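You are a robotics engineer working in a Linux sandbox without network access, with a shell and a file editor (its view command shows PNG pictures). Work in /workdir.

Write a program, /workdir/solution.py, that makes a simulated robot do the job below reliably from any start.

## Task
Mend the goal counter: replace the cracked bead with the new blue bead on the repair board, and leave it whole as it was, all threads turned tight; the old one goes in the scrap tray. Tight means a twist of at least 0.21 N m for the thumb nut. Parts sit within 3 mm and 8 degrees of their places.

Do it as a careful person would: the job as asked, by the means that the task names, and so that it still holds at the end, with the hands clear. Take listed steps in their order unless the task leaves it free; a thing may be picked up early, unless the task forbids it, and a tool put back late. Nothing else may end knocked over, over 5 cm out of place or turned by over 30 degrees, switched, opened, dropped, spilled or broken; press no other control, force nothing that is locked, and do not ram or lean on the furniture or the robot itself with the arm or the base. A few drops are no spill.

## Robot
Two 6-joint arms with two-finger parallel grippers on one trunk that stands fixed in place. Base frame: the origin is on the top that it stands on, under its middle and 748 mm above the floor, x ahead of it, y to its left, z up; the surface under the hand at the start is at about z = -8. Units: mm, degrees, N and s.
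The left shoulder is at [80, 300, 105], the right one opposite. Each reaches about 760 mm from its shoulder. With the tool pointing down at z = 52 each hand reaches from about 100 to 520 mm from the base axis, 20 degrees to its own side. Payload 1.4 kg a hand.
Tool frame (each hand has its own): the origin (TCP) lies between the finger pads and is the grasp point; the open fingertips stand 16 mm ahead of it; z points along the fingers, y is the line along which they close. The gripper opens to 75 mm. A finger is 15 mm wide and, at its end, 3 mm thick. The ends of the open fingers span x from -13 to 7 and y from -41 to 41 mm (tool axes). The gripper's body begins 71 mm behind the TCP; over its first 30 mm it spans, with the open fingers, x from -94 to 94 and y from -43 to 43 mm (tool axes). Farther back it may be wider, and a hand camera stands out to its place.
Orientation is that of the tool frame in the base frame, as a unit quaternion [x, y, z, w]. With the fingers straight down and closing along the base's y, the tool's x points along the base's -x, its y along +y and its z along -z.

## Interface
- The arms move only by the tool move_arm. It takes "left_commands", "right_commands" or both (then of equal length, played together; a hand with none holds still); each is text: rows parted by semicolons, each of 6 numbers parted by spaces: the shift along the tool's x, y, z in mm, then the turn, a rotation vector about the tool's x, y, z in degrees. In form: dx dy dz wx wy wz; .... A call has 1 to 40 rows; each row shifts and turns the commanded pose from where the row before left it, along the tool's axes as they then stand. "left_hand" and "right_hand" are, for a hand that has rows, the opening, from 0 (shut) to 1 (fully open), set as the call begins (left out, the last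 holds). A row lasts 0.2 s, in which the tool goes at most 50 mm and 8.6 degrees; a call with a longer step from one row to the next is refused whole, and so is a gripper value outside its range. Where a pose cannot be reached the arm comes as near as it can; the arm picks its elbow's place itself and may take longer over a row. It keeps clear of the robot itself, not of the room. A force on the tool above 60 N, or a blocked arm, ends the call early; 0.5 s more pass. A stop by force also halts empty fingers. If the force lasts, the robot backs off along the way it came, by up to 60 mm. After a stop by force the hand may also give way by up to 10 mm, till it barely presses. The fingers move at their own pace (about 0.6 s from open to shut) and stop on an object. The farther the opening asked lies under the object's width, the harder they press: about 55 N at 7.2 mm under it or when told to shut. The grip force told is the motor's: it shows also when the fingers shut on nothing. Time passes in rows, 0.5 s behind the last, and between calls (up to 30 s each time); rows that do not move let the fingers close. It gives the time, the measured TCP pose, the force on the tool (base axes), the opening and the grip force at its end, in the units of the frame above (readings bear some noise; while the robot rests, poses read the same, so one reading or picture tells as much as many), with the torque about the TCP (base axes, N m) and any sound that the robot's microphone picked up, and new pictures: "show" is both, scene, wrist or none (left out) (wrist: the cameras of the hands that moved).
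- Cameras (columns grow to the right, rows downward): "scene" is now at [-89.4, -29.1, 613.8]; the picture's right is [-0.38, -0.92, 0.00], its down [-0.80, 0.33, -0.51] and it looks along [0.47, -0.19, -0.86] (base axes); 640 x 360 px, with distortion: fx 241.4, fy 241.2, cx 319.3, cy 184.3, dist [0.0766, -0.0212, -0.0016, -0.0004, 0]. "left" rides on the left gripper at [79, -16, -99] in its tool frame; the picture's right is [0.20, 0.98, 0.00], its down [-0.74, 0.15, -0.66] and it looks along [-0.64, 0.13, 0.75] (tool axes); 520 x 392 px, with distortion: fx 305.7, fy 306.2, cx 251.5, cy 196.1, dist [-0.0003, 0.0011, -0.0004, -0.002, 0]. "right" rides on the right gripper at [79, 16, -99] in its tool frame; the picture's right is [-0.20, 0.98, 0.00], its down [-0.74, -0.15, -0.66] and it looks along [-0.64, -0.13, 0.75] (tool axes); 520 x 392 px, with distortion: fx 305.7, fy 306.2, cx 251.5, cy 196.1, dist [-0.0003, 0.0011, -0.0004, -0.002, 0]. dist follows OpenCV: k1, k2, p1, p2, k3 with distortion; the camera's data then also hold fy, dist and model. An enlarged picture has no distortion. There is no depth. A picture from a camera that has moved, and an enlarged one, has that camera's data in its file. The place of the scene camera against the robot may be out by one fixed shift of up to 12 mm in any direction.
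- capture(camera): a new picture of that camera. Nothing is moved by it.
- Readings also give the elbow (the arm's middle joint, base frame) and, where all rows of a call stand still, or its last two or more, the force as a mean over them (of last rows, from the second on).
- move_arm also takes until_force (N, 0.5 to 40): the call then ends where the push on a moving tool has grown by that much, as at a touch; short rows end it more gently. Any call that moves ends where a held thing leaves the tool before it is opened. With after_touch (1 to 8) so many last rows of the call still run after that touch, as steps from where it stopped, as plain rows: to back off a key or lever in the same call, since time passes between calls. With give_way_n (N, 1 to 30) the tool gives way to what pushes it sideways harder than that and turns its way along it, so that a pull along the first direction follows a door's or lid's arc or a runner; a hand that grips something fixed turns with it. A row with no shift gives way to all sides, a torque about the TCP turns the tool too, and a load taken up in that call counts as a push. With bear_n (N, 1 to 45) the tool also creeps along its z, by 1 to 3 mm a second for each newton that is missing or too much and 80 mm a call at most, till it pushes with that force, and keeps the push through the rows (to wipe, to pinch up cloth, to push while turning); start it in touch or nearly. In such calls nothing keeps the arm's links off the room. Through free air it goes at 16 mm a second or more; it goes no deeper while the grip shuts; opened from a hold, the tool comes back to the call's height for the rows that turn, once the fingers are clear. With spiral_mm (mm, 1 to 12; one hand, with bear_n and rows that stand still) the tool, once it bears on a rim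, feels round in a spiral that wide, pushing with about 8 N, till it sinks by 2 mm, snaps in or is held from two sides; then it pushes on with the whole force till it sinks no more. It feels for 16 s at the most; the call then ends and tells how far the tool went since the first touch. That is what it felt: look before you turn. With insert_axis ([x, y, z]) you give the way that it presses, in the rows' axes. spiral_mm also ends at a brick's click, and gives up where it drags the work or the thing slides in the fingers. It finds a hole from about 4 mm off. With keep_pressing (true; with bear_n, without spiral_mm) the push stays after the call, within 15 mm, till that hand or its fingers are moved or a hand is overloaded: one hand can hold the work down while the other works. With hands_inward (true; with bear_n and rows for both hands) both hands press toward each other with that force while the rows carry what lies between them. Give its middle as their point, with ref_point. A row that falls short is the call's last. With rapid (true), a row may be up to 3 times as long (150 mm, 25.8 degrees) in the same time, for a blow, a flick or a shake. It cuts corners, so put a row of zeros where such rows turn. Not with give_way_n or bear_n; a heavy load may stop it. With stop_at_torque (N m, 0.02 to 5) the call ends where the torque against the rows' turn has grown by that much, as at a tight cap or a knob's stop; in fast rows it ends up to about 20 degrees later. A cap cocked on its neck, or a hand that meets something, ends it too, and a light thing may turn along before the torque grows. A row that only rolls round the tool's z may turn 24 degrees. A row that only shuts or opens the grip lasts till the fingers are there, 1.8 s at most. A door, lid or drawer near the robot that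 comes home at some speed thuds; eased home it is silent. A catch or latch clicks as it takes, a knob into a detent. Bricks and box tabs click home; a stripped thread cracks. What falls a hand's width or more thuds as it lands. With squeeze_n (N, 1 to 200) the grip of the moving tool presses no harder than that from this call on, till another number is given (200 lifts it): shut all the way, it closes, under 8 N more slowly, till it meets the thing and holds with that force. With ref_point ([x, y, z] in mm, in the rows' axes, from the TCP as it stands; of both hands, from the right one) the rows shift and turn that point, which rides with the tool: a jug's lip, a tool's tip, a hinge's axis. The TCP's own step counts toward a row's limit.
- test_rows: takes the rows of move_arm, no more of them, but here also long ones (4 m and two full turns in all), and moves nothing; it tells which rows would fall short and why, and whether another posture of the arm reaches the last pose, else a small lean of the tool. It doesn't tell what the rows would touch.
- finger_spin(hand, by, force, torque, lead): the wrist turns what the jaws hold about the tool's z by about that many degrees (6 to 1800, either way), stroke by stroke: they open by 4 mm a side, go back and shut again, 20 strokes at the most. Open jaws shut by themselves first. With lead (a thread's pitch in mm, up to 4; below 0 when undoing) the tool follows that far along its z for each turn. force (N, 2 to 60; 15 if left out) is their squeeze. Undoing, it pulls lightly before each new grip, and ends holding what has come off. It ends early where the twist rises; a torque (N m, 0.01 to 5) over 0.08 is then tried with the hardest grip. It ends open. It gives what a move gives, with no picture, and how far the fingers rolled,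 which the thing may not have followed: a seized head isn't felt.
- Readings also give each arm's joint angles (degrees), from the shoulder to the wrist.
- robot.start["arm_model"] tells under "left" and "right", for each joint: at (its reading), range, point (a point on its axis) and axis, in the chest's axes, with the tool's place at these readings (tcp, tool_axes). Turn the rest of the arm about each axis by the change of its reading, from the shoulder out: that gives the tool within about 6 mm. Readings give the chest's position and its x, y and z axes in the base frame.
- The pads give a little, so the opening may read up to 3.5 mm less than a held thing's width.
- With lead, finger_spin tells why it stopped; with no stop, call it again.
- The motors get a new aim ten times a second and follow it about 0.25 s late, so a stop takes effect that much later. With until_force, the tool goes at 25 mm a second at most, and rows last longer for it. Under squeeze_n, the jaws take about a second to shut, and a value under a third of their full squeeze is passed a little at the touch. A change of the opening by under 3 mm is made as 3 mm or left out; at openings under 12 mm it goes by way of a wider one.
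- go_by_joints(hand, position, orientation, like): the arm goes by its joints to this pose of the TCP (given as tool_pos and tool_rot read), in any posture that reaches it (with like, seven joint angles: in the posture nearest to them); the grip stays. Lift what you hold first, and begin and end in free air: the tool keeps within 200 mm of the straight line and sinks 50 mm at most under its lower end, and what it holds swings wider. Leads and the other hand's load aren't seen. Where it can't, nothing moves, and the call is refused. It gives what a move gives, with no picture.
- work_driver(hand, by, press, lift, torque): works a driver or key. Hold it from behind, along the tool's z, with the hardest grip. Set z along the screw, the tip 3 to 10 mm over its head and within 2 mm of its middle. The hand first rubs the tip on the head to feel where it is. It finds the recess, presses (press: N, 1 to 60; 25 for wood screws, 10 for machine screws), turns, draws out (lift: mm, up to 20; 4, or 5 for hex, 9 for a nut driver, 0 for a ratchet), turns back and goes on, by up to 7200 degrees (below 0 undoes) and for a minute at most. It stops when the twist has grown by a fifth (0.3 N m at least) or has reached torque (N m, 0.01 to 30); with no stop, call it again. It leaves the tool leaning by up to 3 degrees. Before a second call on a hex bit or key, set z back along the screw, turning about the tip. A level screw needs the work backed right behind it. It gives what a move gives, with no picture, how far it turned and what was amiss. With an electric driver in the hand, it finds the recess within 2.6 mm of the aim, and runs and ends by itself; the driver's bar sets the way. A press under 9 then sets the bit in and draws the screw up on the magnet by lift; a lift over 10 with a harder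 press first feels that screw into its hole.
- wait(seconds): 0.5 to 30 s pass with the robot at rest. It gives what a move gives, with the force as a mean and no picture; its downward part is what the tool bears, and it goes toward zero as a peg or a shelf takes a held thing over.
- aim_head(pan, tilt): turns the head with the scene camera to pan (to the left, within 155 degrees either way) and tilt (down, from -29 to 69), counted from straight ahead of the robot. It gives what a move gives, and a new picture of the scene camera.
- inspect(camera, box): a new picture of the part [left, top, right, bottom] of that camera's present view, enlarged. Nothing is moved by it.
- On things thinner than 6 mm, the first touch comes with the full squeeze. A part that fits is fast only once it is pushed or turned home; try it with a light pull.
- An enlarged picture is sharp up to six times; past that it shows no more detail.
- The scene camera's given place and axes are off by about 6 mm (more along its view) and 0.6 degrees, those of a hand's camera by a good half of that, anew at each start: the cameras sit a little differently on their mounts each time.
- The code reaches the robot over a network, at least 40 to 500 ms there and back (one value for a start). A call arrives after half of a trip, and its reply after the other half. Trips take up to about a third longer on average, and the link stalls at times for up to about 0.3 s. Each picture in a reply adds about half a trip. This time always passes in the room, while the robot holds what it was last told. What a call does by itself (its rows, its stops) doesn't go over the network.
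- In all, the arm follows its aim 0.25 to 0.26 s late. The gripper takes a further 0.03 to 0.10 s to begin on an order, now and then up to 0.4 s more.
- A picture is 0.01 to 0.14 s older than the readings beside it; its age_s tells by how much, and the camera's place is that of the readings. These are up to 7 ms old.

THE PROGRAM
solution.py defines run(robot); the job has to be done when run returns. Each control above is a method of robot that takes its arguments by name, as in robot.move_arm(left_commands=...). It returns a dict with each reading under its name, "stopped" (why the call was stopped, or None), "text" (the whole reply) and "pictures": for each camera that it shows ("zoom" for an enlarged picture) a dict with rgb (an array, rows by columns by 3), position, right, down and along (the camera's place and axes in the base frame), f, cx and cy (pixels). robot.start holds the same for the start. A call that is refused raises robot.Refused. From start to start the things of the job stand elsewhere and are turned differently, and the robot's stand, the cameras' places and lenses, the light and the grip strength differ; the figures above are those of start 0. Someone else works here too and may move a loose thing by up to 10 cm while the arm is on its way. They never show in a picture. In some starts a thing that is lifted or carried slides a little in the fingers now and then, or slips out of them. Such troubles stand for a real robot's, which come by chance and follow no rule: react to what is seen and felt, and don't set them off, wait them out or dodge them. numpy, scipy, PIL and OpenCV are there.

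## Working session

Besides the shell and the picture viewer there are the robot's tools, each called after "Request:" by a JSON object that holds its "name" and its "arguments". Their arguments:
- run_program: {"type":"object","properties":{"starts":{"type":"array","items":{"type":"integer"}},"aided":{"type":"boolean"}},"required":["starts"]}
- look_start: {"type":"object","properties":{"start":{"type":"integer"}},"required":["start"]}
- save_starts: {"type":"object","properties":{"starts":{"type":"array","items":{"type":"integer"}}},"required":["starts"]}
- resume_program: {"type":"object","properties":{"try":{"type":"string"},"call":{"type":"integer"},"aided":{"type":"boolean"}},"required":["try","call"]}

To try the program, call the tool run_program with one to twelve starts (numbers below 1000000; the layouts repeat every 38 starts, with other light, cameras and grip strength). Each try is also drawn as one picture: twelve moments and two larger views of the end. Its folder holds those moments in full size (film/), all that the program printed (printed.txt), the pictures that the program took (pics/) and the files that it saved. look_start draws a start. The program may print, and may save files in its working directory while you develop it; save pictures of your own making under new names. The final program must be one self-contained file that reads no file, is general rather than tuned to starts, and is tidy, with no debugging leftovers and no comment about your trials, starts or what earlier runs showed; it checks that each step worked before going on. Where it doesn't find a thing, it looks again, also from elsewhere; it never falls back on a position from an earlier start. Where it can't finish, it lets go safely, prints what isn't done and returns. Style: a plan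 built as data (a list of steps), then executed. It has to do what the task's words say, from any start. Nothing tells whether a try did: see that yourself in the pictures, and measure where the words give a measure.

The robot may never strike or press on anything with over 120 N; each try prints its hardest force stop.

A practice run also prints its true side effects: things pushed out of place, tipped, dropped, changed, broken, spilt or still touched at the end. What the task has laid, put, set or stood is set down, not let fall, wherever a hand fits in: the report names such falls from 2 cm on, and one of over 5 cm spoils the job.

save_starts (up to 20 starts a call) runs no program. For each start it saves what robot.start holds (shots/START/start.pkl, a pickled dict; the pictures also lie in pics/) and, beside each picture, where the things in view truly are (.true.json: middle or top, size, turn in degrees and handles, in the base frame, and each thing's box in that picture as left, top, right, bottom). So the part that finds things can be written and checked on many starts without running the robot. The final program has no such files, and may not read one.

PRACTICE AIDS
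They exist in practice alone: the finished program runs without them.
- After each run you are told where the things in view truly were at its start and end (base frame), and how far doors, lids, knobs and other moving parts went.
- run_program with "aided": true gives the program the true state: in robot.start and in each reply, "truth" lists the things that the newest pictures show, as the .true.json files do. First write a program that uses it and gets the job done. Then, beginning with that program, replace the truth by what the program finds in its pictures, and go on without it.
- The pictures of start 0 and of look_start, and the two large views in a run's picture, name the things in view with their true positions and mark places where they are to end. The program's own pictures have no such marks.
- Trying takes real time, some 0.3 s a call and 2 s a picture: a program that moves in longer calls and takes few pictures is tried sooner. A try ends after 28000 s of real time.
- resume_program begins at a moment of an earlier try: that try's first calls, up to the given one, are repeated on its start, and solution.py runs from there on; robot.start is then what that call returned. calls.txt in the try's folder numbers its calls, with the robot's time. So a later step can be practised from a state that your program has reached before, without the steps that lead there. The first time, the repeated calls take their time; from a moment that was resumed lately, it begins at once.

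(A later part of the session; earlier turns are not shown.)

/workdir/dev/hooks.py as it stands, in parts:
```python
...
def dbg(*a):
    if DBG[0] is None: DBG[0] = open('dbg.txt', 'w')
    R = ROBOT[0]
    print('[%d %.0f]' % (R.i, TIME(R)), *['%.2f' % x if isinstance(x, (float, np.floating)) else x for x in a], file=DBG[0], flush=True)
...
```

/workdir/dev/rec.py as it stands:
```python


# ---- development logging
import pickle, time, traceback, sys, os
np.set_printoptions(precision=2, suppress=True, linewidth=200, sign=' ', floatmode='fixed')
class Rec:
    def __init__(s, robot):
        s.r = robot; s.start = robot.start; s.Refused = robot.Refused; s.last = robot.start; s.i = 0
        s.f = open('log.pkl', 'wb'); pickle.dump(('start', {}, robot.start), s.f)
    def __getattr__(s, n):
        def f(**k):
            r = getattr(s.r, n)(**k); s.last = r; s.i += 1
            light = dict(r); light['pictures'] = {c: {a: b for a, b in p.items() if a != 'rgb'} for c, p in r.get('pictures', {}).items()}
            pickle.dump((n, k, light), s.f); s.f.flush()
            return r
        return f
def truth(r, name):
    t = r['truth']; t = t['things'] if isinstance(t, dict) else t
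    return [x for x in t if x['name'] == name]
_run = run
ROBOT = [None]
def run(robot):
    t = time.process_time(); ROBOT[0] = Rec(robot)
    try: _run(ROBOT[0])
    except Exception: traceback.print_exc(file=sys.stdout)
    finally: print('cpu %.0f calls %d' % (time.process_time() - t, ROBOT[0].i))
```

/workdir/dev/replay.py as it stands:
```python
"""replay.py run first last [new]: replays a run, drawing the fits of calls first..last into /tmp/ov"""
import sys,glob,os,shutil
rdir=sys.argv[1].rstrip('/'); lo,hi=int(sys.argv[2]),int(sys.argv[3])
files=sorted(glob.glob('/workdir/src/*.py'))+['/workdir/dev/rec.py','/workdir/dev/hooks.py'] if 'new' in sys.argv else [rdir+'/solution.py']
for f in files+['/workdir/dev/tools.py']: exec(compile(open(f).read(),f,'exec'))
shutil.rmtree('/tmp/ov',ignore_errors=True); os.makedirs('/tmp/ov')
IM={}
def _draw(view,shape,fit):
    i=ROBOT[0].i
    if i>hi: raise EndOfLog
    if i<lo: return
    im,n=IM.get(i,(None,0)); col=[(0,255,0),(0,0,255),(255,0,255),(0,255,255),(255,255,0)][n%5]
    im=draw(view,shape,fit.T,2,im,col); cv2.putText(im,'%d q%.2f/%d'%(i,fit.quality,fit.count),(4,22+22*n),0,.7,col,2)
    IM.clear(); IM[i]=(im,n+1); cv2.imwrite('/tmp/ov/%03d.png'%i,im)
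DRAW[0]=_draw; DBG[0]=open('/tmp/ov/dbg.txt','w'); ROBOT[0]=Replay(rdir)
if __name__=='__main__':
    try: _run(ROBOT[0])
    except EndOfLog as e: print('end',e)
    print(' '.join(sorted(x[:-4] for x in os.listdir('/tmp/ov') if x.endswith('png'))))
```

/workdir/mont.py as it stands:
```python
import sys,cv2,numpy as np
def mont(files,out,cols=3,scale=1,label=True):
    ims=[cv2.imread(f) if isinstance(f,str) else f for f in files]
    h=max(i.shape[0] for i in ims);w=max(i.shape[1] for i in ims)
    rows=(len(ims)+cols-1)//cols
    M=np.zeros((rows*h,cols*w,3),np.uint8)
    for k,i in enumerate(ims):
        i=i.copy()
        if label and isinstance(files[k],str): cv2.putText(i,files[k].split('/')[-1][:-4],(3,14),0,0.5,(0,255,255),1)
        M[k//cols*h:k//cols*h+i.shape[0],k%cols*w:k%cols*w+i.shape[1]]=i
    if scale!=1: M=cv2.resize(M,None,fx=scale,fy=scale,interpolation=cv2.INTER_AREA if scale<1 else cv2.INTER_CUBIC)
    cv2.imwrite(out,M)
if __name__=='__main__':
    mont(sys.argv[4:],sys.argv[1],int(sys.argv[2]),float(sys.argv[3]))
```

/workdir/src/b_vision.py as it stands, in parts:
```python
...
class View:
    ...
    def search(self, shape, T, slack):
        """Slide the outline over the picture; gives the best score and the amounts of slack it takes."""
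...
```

```bash
cd /workdir; sed -e 's/  */ /g' -e 's/\.00//g' -e 's/\(\.[0-9]\)0\b/\1/g' runs/016_start4/dbg.txt | grep -v -E "travel" | awk 'NR>12' | cut -c1-150 | head -190
```

```text
[17 40] == find_tray
[18 40] tray False q0.16/59 
[19 40] tray True q0.55/100 [139.07 -25.66 0 0 -0.01 0.18]
[20 40] spot new bead True [-102.78 -45.21 0.09 -0.03 -0.01 0]
[20 40] == unscrew thumb nut
[22 44] locate True q0.44/245 d [ 0.09 0.01 0.09] s0.935 [ -0.3 -5.3 182.7] y90 t30
[22 44] on rod thumb nut True q0.34/98 rise 0 -> -0.14 [-0.02 0.08 -0.19 -0.02]
[23 47] glide [ -0 -4.2 153.6] y90 t30 miss [ 0.46 0.27 -0.32] F [ 1.7 -1 1.8] w 40
[25 54] trim True n1 [ 0.13 0.65 -1.47]
[26 59] stroke 5->135 got 134.9 w 26.8 f 53.2 M [-0.03 -0.03 -0.07] off [-0.72 -0.44 -0.91] rise 0.19
[28 71] stroke 5->135 got 134.9 w 26.8 f 53.1 M [-0.03 -0.01 -0.06] off [ 0.17 -0.34 0.04] rise 0.53
[30 82] stroke 5->135 got 134.8 w 26.3 f 52.4 M [ 0.03 -0.05 -0.06] off [-0.24 0.13 1.62] rise 0.87
[32 94] stroke 5->135 got 135.0 w 26.7 f 52.9 M [ 0.01 -0.02 -0.06] off [-0.73 0.61 -0.04] rise 1.21
[33 94] locate True q0.32/461 d [ 0.32 -0.35 0.22] s0.936 [ 2.6 -2.7 155.2] y135 t30
[33 94] on rod thumb nut True q0.43/76 rise 1.21 -> 1.7 [-0.09 0.06 -0.14 -0.16]
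[35 106] stroke 5->135 got 134.9 w 26.9 f 53 M [-0.04 -0.04 -0.04] off [ 0.95 0.39 0.51] rise 2.04
[37 118] stroke 5->135 got 134.7 w 26.3 f 52.8 M [ 0.05 -0.06 -0.05] off [-0.41 -1.1 0.58] rise 2.38
[39 129] stroke 5->135 got 134.8 w 26.7 f 52.9 M [ 0.02 0 -0.08] off [ 1.16 -0.79 0.58] rise 2.71
[41 141] stroke 5->135 got 134.8 w 26.9 f 53.3 M [-0.03 -0.03 -0.06] off [ 0.76 -0.3 0.57] rise 3.05
[42 141] locate True q0.3/452 d [-0.26 -0.16 -0.08] s0.936 [ 3.5 -3.4 157.4] y135 t30
[42 141] on rod thumb nut True q0.43/74 rise 3.05 -> 2.87 [ 0.01 0.15 -0.17 -0.17]
[44 153] stroke 5->135 got 134.9 w 26.3 f 53.3 M [ 0.03 0.02 -0.06] off [ 0.1 -0.37 0.82] rise 3.21
[46 164] stroke 5->135 got 135.0 w 26.7 f 53.1 M [ 0.02 -0.02 -0.08] off [ 0.3 -0.18 0.57] rise 3.55
[48 176] stroke 5->135 got 134.7 w 26.9 f 53.2 M [-0.03 0.03 -0.02] off [ 0.89 -1.06 0.29] rise 3.89
[50 188] stroke 5->135 got 135.1 w 26.4 f 52.9 M [ 0 -0.03 -0.05] off [ 1.11 0.05 0.1] rise 4.23
[51 188] locate True q0.31/443 d [-0.74 -0.02 0.14] s0.937 [ 3.3 -2.9 158.4] y135 t30
[51 188] on rod thumb nut True q0.4/72 rise 4.23 -> 4.12 [ 0.07 0.16 -0.15 -0.13]
[53 200] stroke 5->135 got 135.0 w 26.7 f 53.1 M [ 0 0.01 -0.05] off [-0.95 -0.61 0.34] rise 4.45
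[55 211] stroke 5->135 got 134.9 w 26.9 f 53.3 M [ 0.01 -0.05 -0.06] off [-0.15 1.28 0.43] rise 4.79
[57 223] stroke 5->135 got 134.8 w 26.4 f 53.2 M [-0.03 -0.04 -0.06] off [ 0.54 0.1 1.18] rise 5.13
[59 234] stroke 5->135 got 134.9 w 26.5 f 53.1 M [-0.01 -0.03 -0.03] off [-0.16 -0.21 1.52] rise 5.47
[60 234] locate True q0.31/428 d [ 0.35 -0.09 -0.14] s0.937 [ 3.2 -3.3 160.8] y135 t30
[60 234] on rod thumb nut True q0.35/73 rise 5.47 -> 5.62 [-0.08 0 -0.07 -0.12]
[62 246] stroke 5->135 got 134.8 w 26.9 f 53.7 M [ 0 -0.05 -0.04] off [ 1.1 -0.37 0.52] rise 5.95
[63 249] glide [ 4.1 -3.3 166.5] y135 t30 miss [-0.57 0.64 -1.8] F [-1.8 1.3 -3.1] w 26.9
[64 249] held thumb nut q0.56/76 d [ 0.45 -0.34 -0.34 -0.47 0.18 0] at [ -0.03 0.54 144.54 -0.99 0.26 44.93]
[64 249] frame lift 4.41 q0.43/360
[65 252] glide [ 4.1 -3.3 159.5] y135 t30 miss [ 0.41 -0.95 1.37] F [ 2 -0.6 1.6] w 26.9
[67 263] stroke 5->135 got 135.0 w 26.5 f 53 M [-0.01 0.02 -0.02] off [ 1.79 -0.77 0.6] rise 6.29
[69 275] stroke 5->135 got 134.9 w 26.5 f 53 M [-0.04 0 0.01] off [ 1.18 -0.2 1.16] rise 6.63
[70 277] glide [ 4.2 -3.2 167.8] y135 t30 miss [-0.49 -0.75 -0.59] F [-1.1 0.1 -1.4] w 26.5
[71 277] held thumb nut q0.46/75 d [ 0.49 -0.78 -1.07 -0.62 0.05 0] at [ 0.36 -1.08 145.71 -0.88 0.11 44.84]
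[71 277] frame lift -0.18 q0.39/346
[72 280] glide [ 4.2 -3.2 190.4] y135 t30 miss [ 0.65 -0.19 0.09] F [-0.9 1.7 -2.5] w 26.5
[72 280] == park thumb nut
[74 285] held thumb nut q0.48/75 d [ 0.17 -0.29 0.07 0.54 0.01 -0] at [ 56.16 -96.31 32.52 0.91 -0.76 -38.99]
[74 285] locate True q0.4/818 d [-0.97 -0.42 0.05] s0.938 [ 52.2 -100.2 53.9] y51 t31
[75 289] glide [ 53.6 -96.8 18.4] y50 t30 miss [ 2.11 -0.26 2.49] F [-2.3 0.8 3.3] w 26.5
[76 290] grip 40.15 {} w 40.6 f 0.2
[77 293] glide [ 57.2 -97.3 51] y49 t30 miss [ 0.04 0.09 -2.14] F [ 0.3 -1.1 -0.6] w 40.6
[78 293] locate True q0.39/784 d [-1.95 -0.42 0.24] s0.941 [ 55.3 -97.6 49.1] y48 t30
[78 293] lying thumb nut q0.33/98 [ 58.11 -94.74 -0.93 -0.03 0.03 -40.69] d [-0.32 -0.84 -0.93]
[78 293] == draw_off end bracket
[80 298] locate True q0.31/226 d [ 1.54 0.98 0.28] s0.941 [ 0.5 6.8 187.1] y89 t28
[81 301] glide [ -0 5.3 140.9] y90 t28 miss [ 1.27 -0.24 -4.69] F [ 2.2 -0.4 1.3] w 49.5
[82 301] locate True q0.44/365 d [-0.2 -0.27 -0.36] s0.941 [ 1.1 4.8 135.8] y90 t27
[82 301] on rod end bracket True q0.58/99 rise 0 -> -0.22 [ 0.13 0.05 0.24 -0.06]
[84 305] trim True n2 [ 0.69 -0.26 -0.4]
[85 306] grip 0 {'squeeze_n': 35} w 36.7 f 30.7
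[86 309] glide [ 1 4.8 150.1] y90 t28 miss [ 0.38 -2.27 0.01] F [ 0.1 0.3 -1.8] w 36.7
[87 309] held end bracket q0.63/90 d [ 0.96 -0.04 -0.04 0.19 0.24 0.17] at [ 1.37 -2.46 132.13 -0.28 0.02 -0.18]
[87 309] frame lift -0.42 q0.37/282
[88 312] glide [ 1 4.8 188.7] y90 t28 miss [-1.41 -2.14 0.92] F [-1.1 1.4 -1.8] w 36.7
[88 312] == park end bracket
[89 316] ## heard: thud | stopped in row 10 (left hand): the held thing left the tool; the commanded pose is now the measured one
[90 317] == regroup
[91 320] grip 40 {} w 40 f 0
[92 320] spot end bracket False 
[93 320] spot end bracket False 
[95 327] spot end bracket False 
[96 327] spot end bracket True [ 86.98 78.87 1.19 0.05 -0.07 -26.74]
[96 327] == draw_off bumper
[98 333] locate True q0.39/402 d [ 0.17 -0.03 0.24] s0.941 [ 4.6 -9.3 182.5] y89 t28
[99 337] glide [ -0 -3.7 112.6] y90 t28 miss [-0.47 -0.63 -0.22] F [-0.6 -0.3 1.5] w 32.9
[100 337] locate True q0.42/562 d [ 0.01 -0.28 0.3] s0.942 [ -0.5 -4.6 112.7] y90 t28
[100 337] on rod bumper True q0.34/74 rise 0 -> 0.1 [ 0 0.01 0 -0]
[102 341] trim True n2 [ 0.13 -0.15 0.43]
[103 343] grip 0 {'squeeze_n': 15} w 20 f 11
[104 345] glide [ 1.7 -4.6 123.2] y90 t28 miss [ 0.16 -2.97 -2.35] F [ 0.9 0.3 -1.7] w 20
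[105 345] held bumper q0.27/80 d [ 1.07 4.69 -9.17 6.13 0.16 0] at [ 1.22 1.61 93.65 5.89 0.23 -0.19]
[105 345] frame lift -0.05 q0.32/443
[106 350] glide [ 1.7 -4.6 188.8] y90 t28 miss [-0.99 -1.93 -2.52] F [-1.4 -0.2 -1.9] w 20
[106 350] == park bumper
[108 353] held bumper q0.47/64 d [-0.16 3.03 4.66 -3.43 -0.03 -0] at [-123.96 28.51 34.13 -3.53 0.49 3.93]
[108 353] locate True q0.3/145 d [-1.16 -0.49 0.52] s0.942 [-123.5 18.8 58] y94 t22
[109 356] glide [-121 17.6 19.8] y93 t26 miss [ 1.82 -0.58 0.11] F [-0.3 0.5 0.9] w 20
[110 358] grip 32.72 {} w 33 f 0
[111 361] glide [-118.8 17.1 50.2] y93 t26 miss [ 4.21 -2.07 -1.13] F [-0.2 0.4 -0.9] w 33
[112 361] locate True q0.32/158 d [ 1 -0.17 -0.16] s0.942 [-113.6 14.8 48.9] y92 t25
[112 361] lying bumper q0.38/89 [-120.27 23.04 -2.22 -0.04 -0 3.28] d [ 0.31 -4.6 -2.22]
[112 361] == draw_off white bead
[114 365] locate True q0.41/340 d [ 0.06 -0.19 -0.1] s0.942 [ 2.7 -1.7 184.2] y90 t28
[115 369] glide [ -0 -3.7 100.3] y90 t28 miss [-1.75 -1.35 -1.37] F [-0.3 0.1 1.2] w 37.1
[116 369] locate True q0.42/574 d [-0.17 0.6 0.51] s0.943 [-1.9 -4.4 99.5] y90 t28
[116 369] on rod white bead True q0.48/110 rise 0 -> -0.03 [ 0.05 -0.06 0.01 0.06]
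[118 373] trim True n2 [ 0.11 -0.3 0.35]
[119 374] grip 0 {'squeeze_n': 25} w 23.4 f 21
[120 377] glide [ 0 -3.9 110.9] y90 t28 miss [ 0.1 -0.4 2.53] F [ 0.7 -0.4 -0.3] w 23.4
[121 377] held white bead q0.53/99 d [ 0.14 -0.81 1.27 -0.06 0.04 -0] at [ 0.27 -1.17 95.8 0.07 -0.02 -0.04]
[121 377] frame lift 0.78 q0.39/461
[122 381] glide [ 0 -3.9 189.8] y90 t28 miss [-0.98 2.61 -0.48] F [-1.2 -0.2 -2.3] w 23.5
[122 381] == park white bead
[124 385] held white bead q0.39/99 d [ 0.05 -0.29 -0.9 -2.53 0.11 -0] at [-176.88 26.01 29.82 -2.77 0.08 13.54]
[124 385] locate True q0.43/83 d [ 0.25 0.01 -0.31] s0.943 [-176.1 23.3 48] y103 t28
[125 388] glide [-178.5 24.7 15.3] y103 t31 miss [-0.04 -2.25 3.64] F [-3.5 -1.3 8.9] w 23.4
[126 390] grip 36.51 {} w 36.3 f 0.1
[127 392] glide [-178.6 23.4 48.3] y103 t31 miss [-0.54 -2.63 -1.61] F [-0.1 0.1 -1] w 36.4
[128 392] locate True q0.42/87 d [ 0.06 -0.49 -0.41] s0.943 [-179 20.2 46.3] y104 t30
[128 392] lying white bead q0.54/122 [-179.14 25.92 1.05 0 0.05 13.74] d [ 0.03 0.01 1.05]
[128 392] == draw_off blue bead
[130 397] locate True q0.39/293 d [ 0.18 -0.4 0.1] s0.943 [ 1 1.9 183.8] y90 t28
[131 401] glide [-0 -3.7 87.2] y90 t28 miss [ 0.08 -2.39 -2.72] F [ 0.8 -0.2 1.6] w 36.4
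[132 401] locate True q0.35/566 d [ 0.02 0.3 -0.1] s0.943 [ 0.1 -5.8 84.3] y90 t28
[132 401] on rod blue bead True q0.52/110 rise 0 -> -0.01 [ 0.07 0.04 -0.01 -0]
[133 403] trim True n1 [ 0.2 -0.49 -0.84]
[134 405] grip 0 {'squeeze_n': 25} w 23.3 f 25.7
[135 407] glide [ 0.4 -4.4 96] y90 t28 miss [ 0.61 0.28 0.54] F [-0.6 0.2 -1.1] w 23.3
[136 407] held blue bead q0.44/99 d [ 0.28 -0.37 0.16 0.05 0.05 0] at [ 0.89 -0.1 79.5 0.01 0.07 -0.08]
[136 407] frame lift 0.28 q0.36/427
[137 412] glide [ 0.4 -4.4 188.1] y90 t28 miss [ 0.41 1.63 -0.93] F [-1.5 0.4 -2.4] w 23.3
[137 412] == park blue bead
[139 415] held blue bead q0.49/97 d [-0.02 0.62 -0.56 -0.6 -0.04 -0] at [-74.53 92.46 29.66 -0.75 -0.2 -3.56]
[139 415] locate True q0.51/82 d [-0.05 -0.02 0.44] s0.943 [-74.8 87.9 47.7] y87 t28
[140 418] glide [-75.6 89.5 14.5] y86 t29 miss [ 0.5 -2.85 3.27] F [-2.4 -0.1 5.6] w 23.3
[141 420] grip 36.52 {} w 36.3 f 0
[142 423] glide [-75.1 88.5 48.4] y86 t28 miss [-0.3 -1.62 -3.38] F [-0.7 0.5 -1.2] w 36.3
[143 423] locate True q0.42/87 d [-0.34 -0.36 -0.4] s0.943 [-75.8 86.6 44.6] y86 t28
[143 423] lying blue bead q0.52/123 [-74.54 91.18 0.4 0.01 0.02 -4.53] d [ 0.42 -0.07 0.4]
[143 423] == scrap cracked bead
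[143 423] == draw_off cracked bead
[145 427] locate True q0.39/243 d [ 0.34 0.11 0.41] s0.943 [ -1.6 -1.1 186.5] y89 t29
[146 431] glide [-0 -3.7 74] y90 t28 miss [ 1.42 1.54 3.14] F [-0.2 -0.7 0.7] w 36.3
[147 431] locate True q0.36/531 d [-0.34 -0.17 -0.31] s0.943 [ 1.1 -2.3 76.8] y90 t28
[147 431] on rod cracked bead True q0.45/109 rise 0 -> -0.05 [ 0.01 -0.01 -0 -0.03]
[154 444] trim True n7 [ 0.19 -0.23 0.49]
[155 445] grip 0 {'squeeze_n': 25} w 23.5 f 25.4
[156 448] glide [ 0.7 -2.8 85.7] y90 t28 miss [-1.11 -1.4 0.95] F [ 0.2 -0.3 -1.3] w 23.5
[157 448] held cracked bead q0.34/100 d [ 0.69 1.25 1.97 -1.19 0.27 0] at [-0.44 -0.22 68.49 -1.4 0.33 0.05]
[157 448] frame lift 0.51 q0.36/415
[158 453] glide [ 0.7 -2.8 191.1] y90 t28 miss [-0.22 0.25 -1.31] F [-1.3 0.7 -1.6] w 23.5
[160 457] held cracked bead q0.49/99 d [ 0.04 0.1 0.17 3.57 0.1 0] at [140.49 -25.5 37.05 3.65 -2.05 -42.26]
[160 457] locate False q0.4/39 d [ 0.05 0.06 0.09] s0.943 [137.1 -28.7 55] y48 t30
[160 457] tray True q0.46/82 [143.1 -29.45 0 -0.02 -0.19 -0.09]
[161 461] glide [136.6 -28 19.1] y47 t26 miss [ 0.78 -3.8 3.07] F [-0.4 1.6 3] w 23.4
[162 462] grip 36.51 {} w 36.4 f 0
[163 465] glide [138.3 -31.6 52.6] y46 t26 miss [-0.34 -1.31 -0.21] F [-0.1 0.5 -0.9] w 36.4
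[164 465] locate False q0.59/37 d [ 0 0 0] s0.943 [138 -33 52.4] y46 t26
[164 465] lying cracked bead q0.46/121 [140.79 -28.73 5.06 0.06 -0.02 -43.6] d [ 0.85 0.67 1.06]
[164 465] == thread_on new bead
[164 465] == pick_up new bead
[166 471] locate True q0.34/474 d [ 0.34 -0.3 -0.15] s0.943 [-100.7 -51 49.3] y98 t32
[166 471] lying new bead q0.48/111 [-103.75 -44.46 -0.14 -0.01 0.03 -0] d [-0.96 0.75 -0.23]
[167 474] glide [-102.9 -49.1 18.1] y100 t32 miss [ 0.54 -2.04 -0.66] F [-1.2 0 2.6] w 36.4
[168 475] trim True n1 [ 0.02 0.41 0.51]
[169 477] grip 0 {'squeeze_n': 25} w 23.3 f 20.8
[170 479] glide [-102.7 -48.9 48.5] y100 t32 miss [-0.07 -0.68 0.1] F [ 0 0.6 -0.8] w 23.3
[172 482] held new bead q0.54/99 d [ 0.14 -0.22 0.91 0.03 0.06 -0] at [ -0.45 3.32 168.08 -0.59 0.08 -0.05]
[172 482] locate True q0.41/239 d [-0.67 0.45 0.26] s0.943 [ -1 -0.3 186.1] y90 t32
[173 485] glide [ 0.1 -4.3 171.7] y90 t32 miss [ 1.18 2.04 -0.84] F [ 1.8 -0.5 1.6] w 23.3
[174 485] held new bead q0.53/99 d [-0 -0.09 0.03 -0.05 0.03 -0] at [ 1.12 2.01 153.2 0.15 0.17 0.16]
[174 485] locate True q0.38/271 d [ 0.43 -0.11 -0.2] s0.943 [ 1.8 -2.4 170.7] y90 t32
[175 487] trim True n1 [-0.15 1.16 -0.67]
[176 490] glide [ 0.1 -4.2 157.7] y90 t32 miss [-1.66 1.69 0.08] F [ 0.7 -1.1 1.1] w 23.3
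[177 492] glide [ 0.1 -4.2 133.3] y90 t32 miss [ 0.87 -0.13 0.08] F [ 1 0 0.1] w 23.3
[178 496] glide [ 0.1 -4.2 72.8] y90 t32 miss [-0.76 -0.23 1.09] F [ 0.4 -1.1 1.4] w 23.3
[179 497] grip 36.52 {} w 36.3 f 0.1
[180 497] locate True q0.39/518 d [-0.15 -0.37 -0.49] s0.943 [-0.9 -5.2 73.3] y90 t32
[180 497] on rod new bead True q0.47/111 rise 0 -> -0.19 [-0.39 -0.04 -0 -0.1]
[181 502] glide [ -0.9 -5.2 177] y90 t32 miss [-2.06 1.72 -1.71] F [-1.9 1.2 -1.1] w 36.3
[181 502] == thread_on blue bead
[181 502] == pick_up blue bead
[183 505] locate True q0.54/89 d [-1.12 0.1 0.5] s0.943 [-75.6 84.5 48.8] y87 t32
[183 505] lying blue bead q0.52/122 [-74.99 91.6 0.13 0.03 0.02 -4.53] d [-0.46 0.42 -0.27]
[184 508] glide [-75.4 86.9 18.3] y85 t32 miss [ 0.71 -0.05 1.05] F [-0.8 -0.6 0.5] w 36.3
[186 512] trim True n2 [ 0.8 -0.06 0.88]
[187 514] grip 0 {'squeeze_n': 25} w 23.3 f 25.7
[188 516] glide [-72.8 86.8 49.5] y85 t32 miss [ 0.41 -1.67 -2.87] F [-0.8 -0.5 -0.6] w 23.3
[190 519] held blue bead q0.39/100 d [ 1.97 0.87 0.44 0.1 0.5 -0] at [ 1.81 3.2 172.44 0.25 0.11 -0.47]
[190 519] locate True q0.37/236 d [ 0.71 -0.28 -0.13] s0.943 [ 3 -2.6 191.2] y89 t32
[191 522] glide [ 0.4 -5.4 172.9] y90 t32 miss [-0.1 -0.53 0.25] F [ 1.2 -0.9 0.7] w 23.3
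[192 522] held blue bead q0.52/99 d [ 0.35 -0.59 0.3 0.08 -0.12 -0] at [ 0.37 -1.04 154.51 0.31 -0.49 0.12]
[192 522] locate True q0.43/297 d [ 0.15 0.1 0.09] s0.943 [ 0.5 -5.8 173.2] y90 t32
[193 525] glide [ 0.1 -4.8 158.6] y90 t32 miss [ 1.3 0.35 -2.24] F [-0.9 0.2 -0.3] w 23.3
[194 528] glide [ 0.1 -4.8 134.2] y90 t32 miss [ 0.91 1.01 6.79] F [ 0.8 -0.6 3.6] w 23.3
[195 534] wiggle 2 miss [ 0.82 0.87 -2.45]
[196 536] glide [ 0.1 -4.8 87] y90 t32 miss [ 0.37 0.33 -0.08] F [-0.2 0 0.9] w 23.3
[197 538] grip 36.51 {} w 36.3 f 0
[198 538] locate True q0.32/550 d [-0.14 -0.04 -0.18] s0.943 [ 0.7 -4.6 86.6] y90 t32
[198 538] on rod blue bead True q0.45/112 rise 0 -> -0.21 [ 0.41 0.03 -0.02 0.11]
[199 542] glide [ 0.7 -4.6 177] y90 t32 miss [ 0.52 1.32 -1.81] F [-1.5 0.4 -0.6] w 36.3
```

```bash
cd /workdir && cat > dbg.sh <<'E'
#!/bin/bash
# dbg.sh run from to [exclude-regex]
python3 - "$@" <<'P'
import sys,re
run,lo,hi=sys.argv[1],int(sys.argv[2]),int(sys.argv[3]); ex=sys.argv[4] if len(sys.argv)>4 else 'travel'
for l in open('/workdir/runs/'+run+'/dbg.txt'):
    m=re.match(r'\[(\d+) (\d+)\]',l)
    if not m or not lo<=int(m[1])<=hi: continue
    if (not re.search(ex[1:],l)) if ex[0]=='+' else re.search(ex,l): continue
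    l=m[1]+l[m.end():]
    def arr(a): return a[0] if a[1] else '['+' '.join(('%.1f'%float(v)).replace('-0.0','0').replace('.0','') for v in a[2].split())+']'
    l=re.sub(r'(M )?\[([-\d. ]+)\]',arr,l); print(re.sub(' +',' ',l.rstrip()).replace(' True','')[:170])
P
E
chmod +x dbg.sh; ./dbg.sh 016_start4 200 470 'travel|locate True|grip|trim True'
```

```text
201 lying white bead q0.54/124 [-179.2 25.9 0.9 0 0.1 13.7] d [-0.1 0 -0.1]
202 glide [-178.1 21.3 19.1] y104 t32 miss [1 0.3 2.9] F [-0.2 1.1 1.1] w 36.30
206 glide [-176.1 22.1 50.1] y103 t32 miss [0.5 -1.1 -1.5] F [0.1 0.5 -0.1] w 23.30
208 held white bead q0.44/99 d [1.8 0.2 0.1 -0.1 0.4 0] at [2.4 2.2 170.9 -0.2 0 -0.3]
209 glide [0.1 -4.7 173] y90 t32 miss [-1.1 1.1 1.2] F [1.3 -0.3 0.6] w 23.30
210 held white bead q0.48/99 d [0.1 -0.2 0.1 -0.1 0 0] at [-0.9 1.1 155.3 0.2 -0.1 0.3]
213 glide [0 -4.6 158.9] y90 t32 miss [-0.1 0.6 0.8] F [1.7 -1.1 1.5] w 23.30
214 glide [0 -4.6 134.5] y90 t32 miss [1.8 -0.4 6.6] F [-1 1.4 4.6] w 23.30
215 wiggle 2 miss [1.3 0.4 1.7]
216 glide [0 -4.6 100.4] y90 t32 miss [-0.3 -0.5 1.7] F [-0.4 0.3 0.9] w 23.30
218 on rod white bead q0.46/110 rise 0.00 -> 0.01 [0.1 -0.1 0 0.1]
219 glide [0 -5.6 177] y90 t32 miss [1.6 0.2 1.9] F [-1.6 1.1 -0.7] w 36.30
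219 == thread_on bumper
219 == pick_up bumper
221 lying bumper q0.39/88 [-120.2 24.2 -2.2 -0.1 0 3.3] d [0.1 1.2 0.1]
222 glide [-119.9 19.5 15.2] y93 t32 miss [1.2 0.1 2.3] F [-0.5 -0.7 1.9] w 32.20
227 trim False n5 [0.6 1.3 2.1]
229 glide [-117.9 21.2 47.8] y93 t32 miss [1.1 -2.6 -2.9] F [-0.1 -0.2 -1.3] w 14.40
231 held bumper q0.21/60 d [0 -0.1 1.6 0.4 0 0] at [-2.6 2.8 172.6 0.7 -0.3 0.3]
232 glide [2.1 -2.9 172.4] y90 t32 miss [1.2 2.6 0.7] F [2.5 -1 1.4] w 14.40
233 held bumper q0.21/58 d [0 0.2 -0.1 -0.3 0 0] at [1.2 2.9 154.7 0.3 -0.1 0]
235 glide [2.1 -3.1 158.5] y90 t32 miss [0.1 1.6 6.2] F [0.2 -1.1 1.7] w 14.40
236 wiggle 2 miss [1.1 1.8 -5]
237 glide [2.1 -3.1 134.1] y90 t32 miss [0 2.6 4.6] F [0.3 -0.8 2.5] w 19.20
238 wiggle 2 miss [-0.3 1.4 -5.3]
239 glide [2.1 -3.1 113.2] y90 t32 miss [-0.8 4.5 13.9] F [0.4 0.5 5.9] w 19.20
241 on rod bumper q0.34/75 rise 0.00 -> 0.20 [-0.1 0 0 0]
242 glide [0.2 -1 177] y90 t34 miss [-1.1 0.8 -5.7] F [-1.4 1 -0.1] w 33.10
242 == thread_on end bracket
242 == pick_up end bracket
244 locate False q0.65/44 d [-0.9 0.5 0] s0.943 [90 80.1 48.8] y64 t28
244 lying end bracket q0.68/115 [88 78.9 0.6 0 -0.1 -27] d [1 0 -0.6]
245 glide [90.4 83.6 19.1] y63 t28 miss [2.3 -1 1.2] F [0.1 -0.7 0.4] w 49.10
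248 glide [90.9 83.3 49.7] y63 t28 miss [-0.6 -1 -4.3] F [-1 -0.1 -2] w 36.70
250 held end bracket q0.55/87 d [0.4 0.3 0 0.5 0.2 -0.1] at [0.7 2 174.7 1.2 -0.3 -1.1]
251 glide [0.2 5.1 173.1] y90 t28 miss [-0.5 1.9 -3.9] F [-0.5 1.2 0.9] w 36.70
252 held end bracket q0.65/91 d [0.1 -0.1 0 -0.1 0 -0.1] at [-0.7 1.4 150.2 -1.2 0.7 -0.5]
258 glide [0.1 5.2 159.1] y90 t28 miss [1.1 0.5 1.6] F [2 -1.1 1.2] w 36.70
259 glide [0.1 5.2 139.7] y90 t28 miss [0.4 1.5 14.9] F [-0.1 0.1 7] w 36.70
260 wiggle 2 miss [1.6 4.3 14.8]
261 wiggle 3.50 miss [1.9 5.8 15.4]
261 !! thread_on the end bracket doesn't go on
261 == regroup
262 glide [2 11 185] y90 t31 miss [0.8 0.5 0] F [-1.3 1 -1.2] w 36.70
262 == thread_on end bracket
264 held end bracket q0.60/91 d [0 0 0.1 -0.3 -0.1 -0.1] at [0.5 0.5 168.9 -0.1 0 -0.2]
265 glide [0.1 5.1 173.1] y90 t28 miss [0.8 1.2 1.5] F [2.4 0.1 1.1] w 36.70
266 held end bracket q0.65/91 d [0 -0.1 0.1 -0.1 0 0] at [0.9 1.1 155.6 0.2 -0.1 0]
270 glide [0.1 5.2 159] y90 t28 miss [0.8 1.4 8.8] F [0.8 0.1 3.1] w 36.70
271 wiggle 2 miss [1.3 2.2 8.1]
272 wiggle 3.50 miss [1.3 3.8 8]
272 !! thread_on the end bracket doesn't go on
272 == regroup
273 glide [1.4 9 185] y90 t30 miss [-0.2 -0.4 -0.1] F [-1.6 0.7 -2] w 36.70
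273 == thread_on end bracket
275 held end bracket q0.60/91 d [-0.1 0.2 0 -0.3 0 0] at [-0.5 0 169.5 -0.2 0 0.1]
276 glide [0.2 4.9 173.1] y90 t28 miss [-1.1 -0.1 2.4] F [2 -0.8 1.3] w 36.70
277 held end bracket q0.62/91 d [0.1 -0.2 0.1 -0.1 0 0] at [-1 -0.4 156.6 -0.1 0 0.2]
284 glide [0.1 5.2 159] y90 t28 miss [-0.5 0 8.6] F [1 -0.2 4] w 36.70
285 wiggle 2 miss [-1.1 0.2 0.5]
286 glide [0.1 5.2 139.5] y90 t28 miss [-0.6 -0.3 1] F [-0.1 0 2.7] w 36.70
288 on rod end bracket q0.64/102 rise 0.00 -> 0.13 [-0.2 0 0.2 -0.1]
289 glide [-0.6 5 177.1] y90 t29 miss [-1.5 1.1 -0.6] F [-1.1 0.1 -1.8] w 49.70
289 == screw_on thumb nut
289 == thread_on thumb nut
289 == pick_up thumb nut
291 lying thumb nut q0.38/98 [57.2 -96.3 0.1 0 0 -40.7] d [-0.9 -1.6 1.1]
292 glide [54.1 -99.9 19.3] y49 t32 miss [-0.6 -3.1 -0.9] F [0.2 -0.5 2] w 40.60
295 glide [55.4 -101.1 49.4] y49 t32 miss [-1.6 -1.2 -0.5] F [-0.5 -0.9 -1.2] w 26.50
297 held thumb nut q0.50/77 d [1.3 0.3 0.3 -1 0.2 0] at [6.2 5.3 165.4 -1 0.2 -1.1]
298 glide [0.4 -5.5 172.9] y90 t33 miss [-0.6 -0.7 -2] F [2.1 -1.9 0.9] w 26.50
299 held thumb nut q0.57/77 d [0.2 0.2 -0.1 -0.1 0 0] at [-0.4 -0.7 151.8 -0.8 0.3 -0.2]
301 glide [0.1 -5.7 159] y90 t33 miss [-0.2 3.3 8.9] F [1.3 0.1 4.2] w 26.50
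302 wiggle 2 miss [-0.1 0.9 1.2]
303 glide [0.1 -5.7 158.3] y90 t33 miss [0.4 0.5 2] F [0.1 -0.3 1] w 26.50
305 on rod thumb nut q0.30/108 rise 5.66 -> 6.01 [0.3 0.1 -0.3 0]
306 glide [0 -4.2 161] y90 t30 miss [0.1 2.6 2.3] F [-1.3 0 -1.1] w 40.60
309 stroke 135->5 got 4.9 w 27.40 f 10.00 M [ 0.01 0.02 0.05] off [-0.8 -0.1 -0.5] rise 5.67
311 stroke 135->5 got 4.8 w 27.20 f 13.00 M [ 0.02 0.06 0.03] off [-0.8 -0.2 0.7] rise 5.33
312 on rod thumb nut q0.23/71 rise 5.33 -> 5.04 [0 0.1 0 0]
314 stroke 135->5 got 5.0 w 26.90 f 8.00 M [ 0.04 0.00 0.05] off [-0.6 0.5 0] rise 4.70
316 stroke 135->5 got 4.5 w 27.40 f 11.00 M [ 0.02 -0.02 0.08] off [-0.3 0.8 -0.6] rise 4.36
319 stroke 135->5 got 4.8 w 27.40 f 10.40 M [ 0.02 -0.09 0.06] off [-1.9 1.4 -1.8] rise 4.02
322 stroke 135->5 got 5.0 w 26.70 f 12.60 M [ 0.00 0.02 0.06] off [0.9 -0.6 0.4] rise 3.68
323 on rod thumb nut q0.39/74 rise 3.68 -> 3.70 [0.1 -0.1 0 0.2]
325 stroke 135->5 got 4.7 w 27.20 f 11.80 M [ 0.02 0.02 0.01] off [0.1 0.7 -0.1] rise 3.36
327 stroke 135->5 got 4.5 w 27.40 f 11.30 M [ 0.02 -0.08 0.01] off [0 1.2 0] rise 3.02
329 stroke 135->5 got 5.0 w 26.80 f 12.40 M [-0.03 0.02 0.05] off [0 0.7 0.1] rise 2.68
331 stroke 135->5 got 4.8 w 27.00 f 11.80 M [-0.02 0.00 0.04] off [0.2 0.7 -0.9] rise 2.34
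332 on rod thumb nut q0.26/72 rise 2.34 -> 2.37 [0.1 0.2 -0.1 0.1]
334 stroke 135->5 got 4.7 w 27.40 f 10.60 M [ 0.01 -0.04 0.04] off [0.2 1.7 -0.4] rise 2.03
336 stroke 135->5 got 4.7 w 26.80 f 12.10 M [ 0.06 -0.03 0.03] off [0.5 0.5 -0.8] rise 1.69
338 stroke 135->5 got 4.8 w 27.00 f 10.90 M [ 0.00 0.00 0.04] off [-0.1 0.8 0.9] rise 1.35
340 stroke 135->5 got 4.4 w 27.40 f 11.50 M [ 0.00 -0.06 0.07] off [0.2 1.4 -0.2] rise 1.00
341 on rod thumb nut q0.30/74 rise 1.00 -> 1.13 [0 0.2 -0.1 0.1]
343 stroke 135->5 got 4.7 w 27.00 f 8.90 M [-0.01 -0.06 0.03] off [1.4 0.7 0.2] rise 0.79
345 stroke 135->5 got 4.8 w 27.00 f 11.10 M [ 0.04 0.02 0.03] off [0.9 0.2 0.2] rise 0.45
347 stroke 135->5 got 4.7 w 27.40 f 11.20 M [-0.02 -0.02 0.05] off [0.8 0.7 -0.5] rise 0.11
349 stroke 135->5 got 5.0 w 27.00 f 7.20 M [-0.03 -0.09 0.11] off [2.2 1.5 -0.1] rise 0.00
350 on rod thumb nut q0.17/79 rise 0.00 -> -0.29 [-0.1 0.4 -0.1 -0.1]
350 == tighten thumb nut
352 on rod thumb nut q0.27/101 rise -0.29 -> 0.24 [0 0.4 -0.1 0.1]
353 glide [-4.2 -0.4 155.2] y5 t30 miss [0.8 0 -2.5] F [2.3 -0.1 1.4] w 40.00
365 twist 0.066 yaw 84.4 w 26.90 f 53.00 F [1.6 -1.5 2.8] M [ 0.00 0.05 0.03]
369 twist 0.196 yaw 83.7 w 26.90 f 52.50 F [0 0.5 -0.5] M [-0.03 0.01 0.19]
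373 twist 0.208 yaw 82.3 w 26.90 f 52.30 F [0.8 -1.5 1.7] M [ 0.05 0.07 0.18]
377 twist 0.216 yaw 80.7 w 26.90 f 53.10 F [-1.8 -0.1 -0.6] M [ 0.03 0.03 0.18]
381 twist 0.242 yaw 79.3 w 26.90 f 53.50 F [0.4 -1.2 1.1] M [ 0.03 0.00 0.21]
385 twist 0.226 yaw 77.7 w 26.90 f 53.10 F [2.2 0.1 0.9] M [-0.01 0.00 0.20]
389 twist 0.263 yaw 76.6 w 26.90 f 53.10 F [1.7 -0.9 0.6] M [ 0.04 0.05 0.25]
393 twist 0.267 yaw 75.3 w 26.90 f 53.30 F [1.4 -1.4 2.1] M [ 0.07 0.05 0.25]
397 twist 0.279 yaw 73.6 w 26.90 f 53.00 F [1.3 -0.8 0.8] M [ 0.03 0.03 0.25]
401 twist 0.282 yaw 72.3 w 26.90 f 53.50 F [-1.1 0.2 -0.2] M [-0.03 -0.03 0.26]
405 twist 0.297 yaw 70.6 w 26.90 f 53.00 F [0.2 -1.3 -0.1] M [-0.01 -0.01 0.28]
409 twist 0.265 yaw 69.2 w 26.80 f 52.90 F [-1 0 0] M [-0.03 0.01 0.24]
413 twist 0.290 yaw 67.6 w 26.80 f 53.30 F [0.9 -0.2 -0.3] M [ 0.04 -0.01 0.30]
417 twist 0.258 yaw 65.8 w 26.70 f 53.00 F [-0.9 -0.5 -0.3] M [ 0.07 -0.03 0.25]
421 twist 0.200 yaw 64.3 w 26.70 f 53.20 F [-0.6 -0.5 0.9] M [ 0.01 -0.02 0.19]
425 twist 0.191 yaw 62.6 w 26.50 f 53.50 F [-1 0.3 -0.1] M [-0.03 -0.01 0.18]
429 twist 0.176 yaw 61.0 w 26.40 f 52.90 F [-1.9 -0.6 0] M [ 0.02 -0.01 0.18]
433 twist 0.210 yaw 59.6 w 26.30 f 52.90 F [-0.8 -0.2 -0.1] M [ 0.04 -0.01 0.20]
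437 twist 0.206 yaw 58.5 w 26.30 f 53.30 F [0.8 0.3 0.2] M [ 0.03 -0.03 0.24]
441 twist 0.263 yaw 57.1 w 26.30 f 53.50 F [-2.3 -0.7 -0.1] M [ 0.05 0.00 0.23]
445 twist 0.293 yaw 55.7 w 26.30 f 53.50 F [-0.8 0 0] M [ 0.05 0.00 0.25]
449 twist 0.342 yaw 54.4 w 26.10 f 53.20 F [-1.2 -0.6 -0.2] M [ 0.01 -0.07 0.30]
453 twist 0.378 yaw 53.2 w 26.10 f 52.90 F [-1.1 -0.8 0.3] M [ 0.02 -0.04 0.34]
457 twist 0.414 yaw 51.6 w 26.10 f 53.20 F [-1.2 -1.3 -0.4] M [ 0.05 -0.01 0.36]
459 glide [-3.7 -3.1 177.1] y51 t30 miss [-0.3 -0.3 -1.6] F [-2.1 1.2 -2.1] w 40.00
459 == check_counter
461 on rod blue bead q0.45/67 rise -0.21 -> -0.32 [-0.1 0 0 0]
461 on rod white bead q0.51/78 rise 0.01 -> -0.28 [-0.1 -0.1 0 0]
461 on rod bumper q0.31/75 rise 0.20 -> 0.12 [-0.1 0 0 0]
461 on rod end bracket q0.53/93 rise 0.13 -> 0.09 [0.3 0 0 0.1]
461 on rod thumb nut q0.36/109 rise 0.24 -> 0.38 [0 0 -0.1 0]
461 on rod new bead q0.48/60 rise -0.19 -> -0.14 [0 0 0 0]
```

```bash
cd /workdir && ./dbg.sh 016_start0 56 72 'trim True'; echo; ./dbg.sh 016_start9 66 100 'trim True'
```

```text
56 stroke 7->117 got 116.3 w 27.40 f 55.20 M [ 0.02 0.00 -0.04] off [0 -0.1 -0.4] rise 4.11
58 stroke 7->117 got 116.3 w 27.70 f 55.50 M [ 0.04 0.03 -0.08] off [-0.3 0.3 0.4] rise 4.40
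60 stroke 7->117 got 116.1 w 27.00 f 55.10 M [-0.01 -0.03 -0.03] off [0.1 0.1 0] rise 4.69
61 locate q0.39/485 d [-0.2 -0.3 0.1] s0.958 [1.8 -4 161.8] y116 t30
61 on rod thumb nut q0.37/75 rise 4.69 -> 4.84 [0.1 0.1 -0.1 0]
63 stroke 7->117 got 116.0 w 27.40 f 55.30 M [ 0.04 0.00 -0.03] off [-0.4 0.1 -0.3] rise 5.14
65 stroke 7->117 got 116.2 w 27.70 f 55.50 M [-0.02 0.01 -0.05] off [-0.4 0.7 0.3] rise 5.43
67 stroke 7->117 got 116.0 w 26.60 f 55.50 M [ 0.02 0.03 -0.06] off [-0.6 -0.4 -0.1] rise 5.72
69 stroke 7->117 got 116.4 w 27.70 f 55.20 M [-0.03 -0.06 -0.04] off [-0.2 0.8 -0.5] rise 6.02
70 glide [1.7 -3 168.6] y116 t30 miss [0.1 1.2 -5.7] F [-1.2 0.5 -4] w 27.70
71 held thumb nut q0.51/80 d [0.3 -0.1 -0.1 -1.1 0.1 0] at [0.4 1 143.9 -1.5 0.2 26.7]
71 frame lift 1.02 q0.41/355
72 glide [1.7 -3 192.1] y116 t30 miss [-2.8 -3.7 -7.7] F [-1.7 0.4 -4.7] w 27.70
72 == park thumb nut

67 stroke 38->158 got 157.2 w 30.00 f 53.30 M [-0.06 0.04 0.00] off [0 0.5 -0.4] rise 6.53
68 glide [3.9 -1.1 180.5] y157 t29 miss [-0.8 0 -3.3] F [-1.4 0.3 -1.4] w 30.00
69 held thumb nut q0.40/71 d [0.6 0.3 -1.2 -1.1 0.1 0] at [-0.8 0.7 157.1 -1.1 -0.8 67.8]
69 frame lift 0.23 q0.41/308
70 glide [3.9 -1.1 204.7] y157 t29 miss [-0.2 1.5 0.5] F [-1.8 0.1 -2] w 30.00
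70 == park thumb nut
71 ## stopped in row 12 (left hand): the held thing left the tool; the commanded pose is now the measured one
72 !! travel the arm stopped: stopped in row 12 (left hand): the held thing left the tool; the commanded pose is now the measured one
72 == regroup
73 grip 40.00 {} w 39.90 f 0.10
74 spot thumb nut False
75 spot thumb nut False
76 travel [176.8 -49.5 280.8] y57 t40 miss [-11 5.6 5.3] w 39.90
77 spot thumb nut [-132.5 -41.2 0.6 0 0 0]
77 == draw_off end bracket
78 travel [0 6.2 198.4] y90 t28 miss [2.3 -1.4 -4.5] w 52.90
79 locate q0.37/229 d [0.3 0.3 0.1] s1.037 [2.6 5.1 193.9] y85 t27
80 glide [0 6.2 153.3] y90 t28 miss [16.2 6.8 11.2] F [-1.2 -0.6 6.8] w 52.90
81 locate q0.16/179 d [-0.9 0.3 0.2] s1.037 [15.3 13.3 164.7] y80 t31
81 on rod end bracket q0.20/98 rise 0.00 -> 0.92 [-0.9 0 -0.1 -0.2]
89 trim False n8 [4.4 7.8 9.6]
90 grip 0.00 {'squeeze_n': 35} w 17.80 f 27.70
90 !! draw_off the fingers missed the end bracket
90 == regroup
91 grip 40.00 {} w 39.90 f 0.10
92 glide [9.7 13.9 199.8] y86 t31 miss [1.9 -13.8 -21.8] F [-0.1 -0.1 -0.8] w 40.30
92 == draw_off end bracket
93 travel [0 6.2 199.2] y90 t28 miss [-12.5 -0.4 -7.6] w 53.30
94 locate q0.22/228 d [1.5 -0.2 -0.1] s1.037 [-11 5.6 191.5] y92 t26
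95 glide [0 6.2 154.3] y90 t28 miss [2.5 -7.8 7.5] F [-3.7 1.4 13.6] w 53.10
96 locate False q0.12/292 d [-0.4 0 0] s1.037 [2.1 -1.6 161.7] y88 t29
97 locate q0.24/315 d [-5.5 -0.9 -0.2] s1.037 [-3.4 -2.6 161.6] y87 t29
97 on rod end bracket False q0.07/102 rise 0.92 -> 0.92 [0 0 0 0]
97 !! draw_off the end bracket is not in its place
97 == regroup
98 glide [-3.4 -2.6 199.8] y87 t29 miss [-1.7 -0.4 -9.6] F [-1.7 0 -1.7] w 53.30
99 spot end bracket [-159.2 39.4 -0.5 0 0 44.5]
99 == draw_off bumper
100 travel [0 -3.7 197.4] y90 t28 miss [-2.5 1.2 -15.5] w 35.90
```

```bash
cd /workdir && ./dbg.sh 016_start3 0 600 '+twist' | cut -c1-42 | paste - - - ; ./dbg.sh 016_start3 0 600 '+!!|==|wiggle|frame lift|##|bumper|False' | cut -c1-120
```

```text
335 twist 0.057 yaw 67.2 w 28.20 f 52.80 F	339 twist 0.049 yaw 65.8 w 28.20 f 53.30 F	343 twist 0.060 yaw 64.0 w 28.20 f 52.90 F
347 twist 0.052 yaw 62.5 w 28.20 f 52.90 F	351 twist 0.060 yaw 61.1 w 28.20 f 52.60 F	355 twist 0.043 yaw 59.8 w 28.20 f 53.00 F
359 twist 0.043 yaw 58.0 w 27.90 f 52.90 F	363 twist 0.077 yaw 56.5 w 27.90 f 53.00 F	367 twist 0.064 yaw 55.0 w 27.90 f 52.90 F
371 twist 0.044 yaw 53.5 w 27.90 f 52.90 F	375 twist 0.068 yaw 52.0 w 27.90 f 53.10 F	379 twist 0.040 yaw 50.5 w 27.90 f 53.50 F
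383 twist 0.047 yaw 49.1 w 27.90 f 53.60 F	387 twist 0.075 yaw 47.6 w 27.90 f 52.60 F	391 twist 0.074 yaw 46.2 w 27.90 f 52.50 F
395 twist 0.068 yaw 44.7 w 27.90 f 53.30 F	399 twist 0.036 yaw 43.4 w 27.90 f 53.30 F	403 twist 0.039 yaw 41.5 w 27.90 f 52.80 F
407 twist 0.047 yaw 40.0 w 27.90 f 53.00 F	411 twist 0.067 yaw 38.4 w 27.90 f 53.30 F	415 twist 0.041 yaw 37.0 w 27.90 f 53.10 F
419 twist 0.055 yaw 35.5 w 27.90 f 53.50 F	423 twist 0.061 yaw 34.0 w 27.90 f 52.80 F	427 twist 0.072 yaw 32.4 w 27.90 f 53.30 F
431 twist 0.062 yaw 30.9 w 27.90 f 52.70 F	435 twist 0.042 yaw 29.4 w 27.90 f 52.80 F	439 twist 0.058 yaw 28.0 w 27.90 f 53.90 F
443 twist 0.059 yaw 26.4 w 27.90 f 52.90 F	447 twist 0.063 yaw 24.8 w 27.90 f 53.00 F	462 twist 0.097 yaw 66.8 w 28.20 f 53.00 F
466 twist 0.180 yaw 66.0 w 28.20 f 53.60 F	470 twist 0.233 yaw 64.7 w 28.20 f 52.80 F	474 twist 0.236 yaw 63.3 w 28.20 f 52.70 F
478 twist 0.194 yaw 61.4 w 27.90 f 52.80 F	482 twist 0.157 yaw 59.7 w 27.90 f 52.60 F	486 twist 0.159 yaw 58.4 w 27.90 f 53.50 F
490 twist 0.190 yaw 57.1 w 27.90 f 52.70 F	494 twist 0.248 yaw 56.0 w 27.60 f 53.00 F	498 twist 0.292 yaw 54.6 w 27.60 f 52.50 F
502 twist 0.292 yaw 53.4 w 27.60 f 52.50 F	506 twist 0.314 yaw 51.6 w 27.60 f 53.10 F	510 twist 0.308 yaw 50.4 w 27.60 f 53.30 F
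514 twist 0.338 yaw 48.8 w 27.60 f 53.20 F	518 twist 0.360 yaw 47.6 w 27.60 f 52.80 F	522 twist 0.388 yaw 46.0 w 27.60 f 52.80 F
526 twist 0.395 yaw 44.8 w 27.60 f 52.90 F	530 twist 0.421 yaw 43.2 w 27.60 f 53.30 F	
0 == raise_arms
5 == learn_hand
16 == read_beads
18 == find_tray
19 tray False q0.19/120
21 == unscrew thumb nut
73 frame lift -0.29 q0.29/325
74 == park thumb nut
80 == draw_off end bracket
90 frame lift 0.57 q0.26/260
91 == park end bracket
97 == draw_off bumper
101 on rod bumper q0.28/75 rise 0.00 -> -0.00 [0.1 0.1 0 0]
106 held bumper q0.17/86 d [-0.2 -4.8 -5.5 9.1 -0.1 0] at [0.7 -5 105.7 8.9 -0.1 -0.1]
106 frame lift 0.01 q0.30/387
107 == park bumper
109 held bumper q0.36/68 d [-0.1 6 6.1 -3.5 0 0] at [-58.4 93 33.1 -4 1.7 -20.6]
113 lying bumper q0.42/88 [-57.2 82.1 -0.3 0 0 -21.7] d [0.1 -0.7 -0.3]
113 == draw_off white bead
122 frame lift 0.20 q0.33/429
123 == park white bead
129 == draw_off blue bead
137 frame lift -0.13 q0.34/413
138 == park blue bead
144 == scrap cracked bead
144 == draw_off cracked bead
155 frame lift -0.86 q0.31/413
164 == thread_on new bead
164 == pick_up new bead
179 wiggle 2 miss [0.3 -0.1 0.4]
183 == thread_on blue bead
183 == pick_up blue bead
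198 wiggle 2 miss [-1.2 1.5 1]
202 == thread_on white bead
202 == pick_up white bead
220 == thread_on bumper
220 == pick_up bumper
222 lying bumper q0.38/89 [-57.6 82.8 -0.7 0.1 0 -21.7] d [-0.3 0.8 -0.4]
228 held bumper q0.18/57 d [-0.2 0.1 0.8 -1.4 0 0] at [0.9 2.9 179.5 -2.2 -0.8 -0.8]
230 held bumper q0.19/57 d [-0.1 0.2 -0.1 -0.1 0 0] at [1.9 1.4 162.7 0.2 -0.5 -0.3]
236 wiggle 2 miss [-2.2 0.5 0.4]
239 on rod bumper q0.29/75 rise 0.00 -> 0.27 [-0.2 0 0 0]
240 == thread_on end bracket
240 == pick_up end bracket
256 wiggle 2 miss [0 1.2 0]
258 wiggle 2 miss [-0.3 1 1.1]
261 == screw_on thumb nut
261 == thread_on thumb nut
261 == pick_up thumb nut
263 !! see_lying the thumb nut is not where it was
263 == regroup
263 == screw_on thumb nut
263 == thread_on thumb nut
263 == pick_up thumb nut
279 wiggle 2 miss [-0.9 1.3 -0.3]
322 == tighten thumb nut
532 == check_counter
534 on rod bumper q0.24/77 rise 0.27 -> 0.50 [0 0 0 0]
```

```bash
cd /workdir && python3 dev/replay.py runs/016_start4 0 500 >/dev/null; cd /tmp/ov; python3 /workdir/mont.py /tmp/a.png 3 0.6 100.png 105.png 108.png 112.png 221.png 231.png 233.png 174.png 252.png
```

```text
(no output)
```

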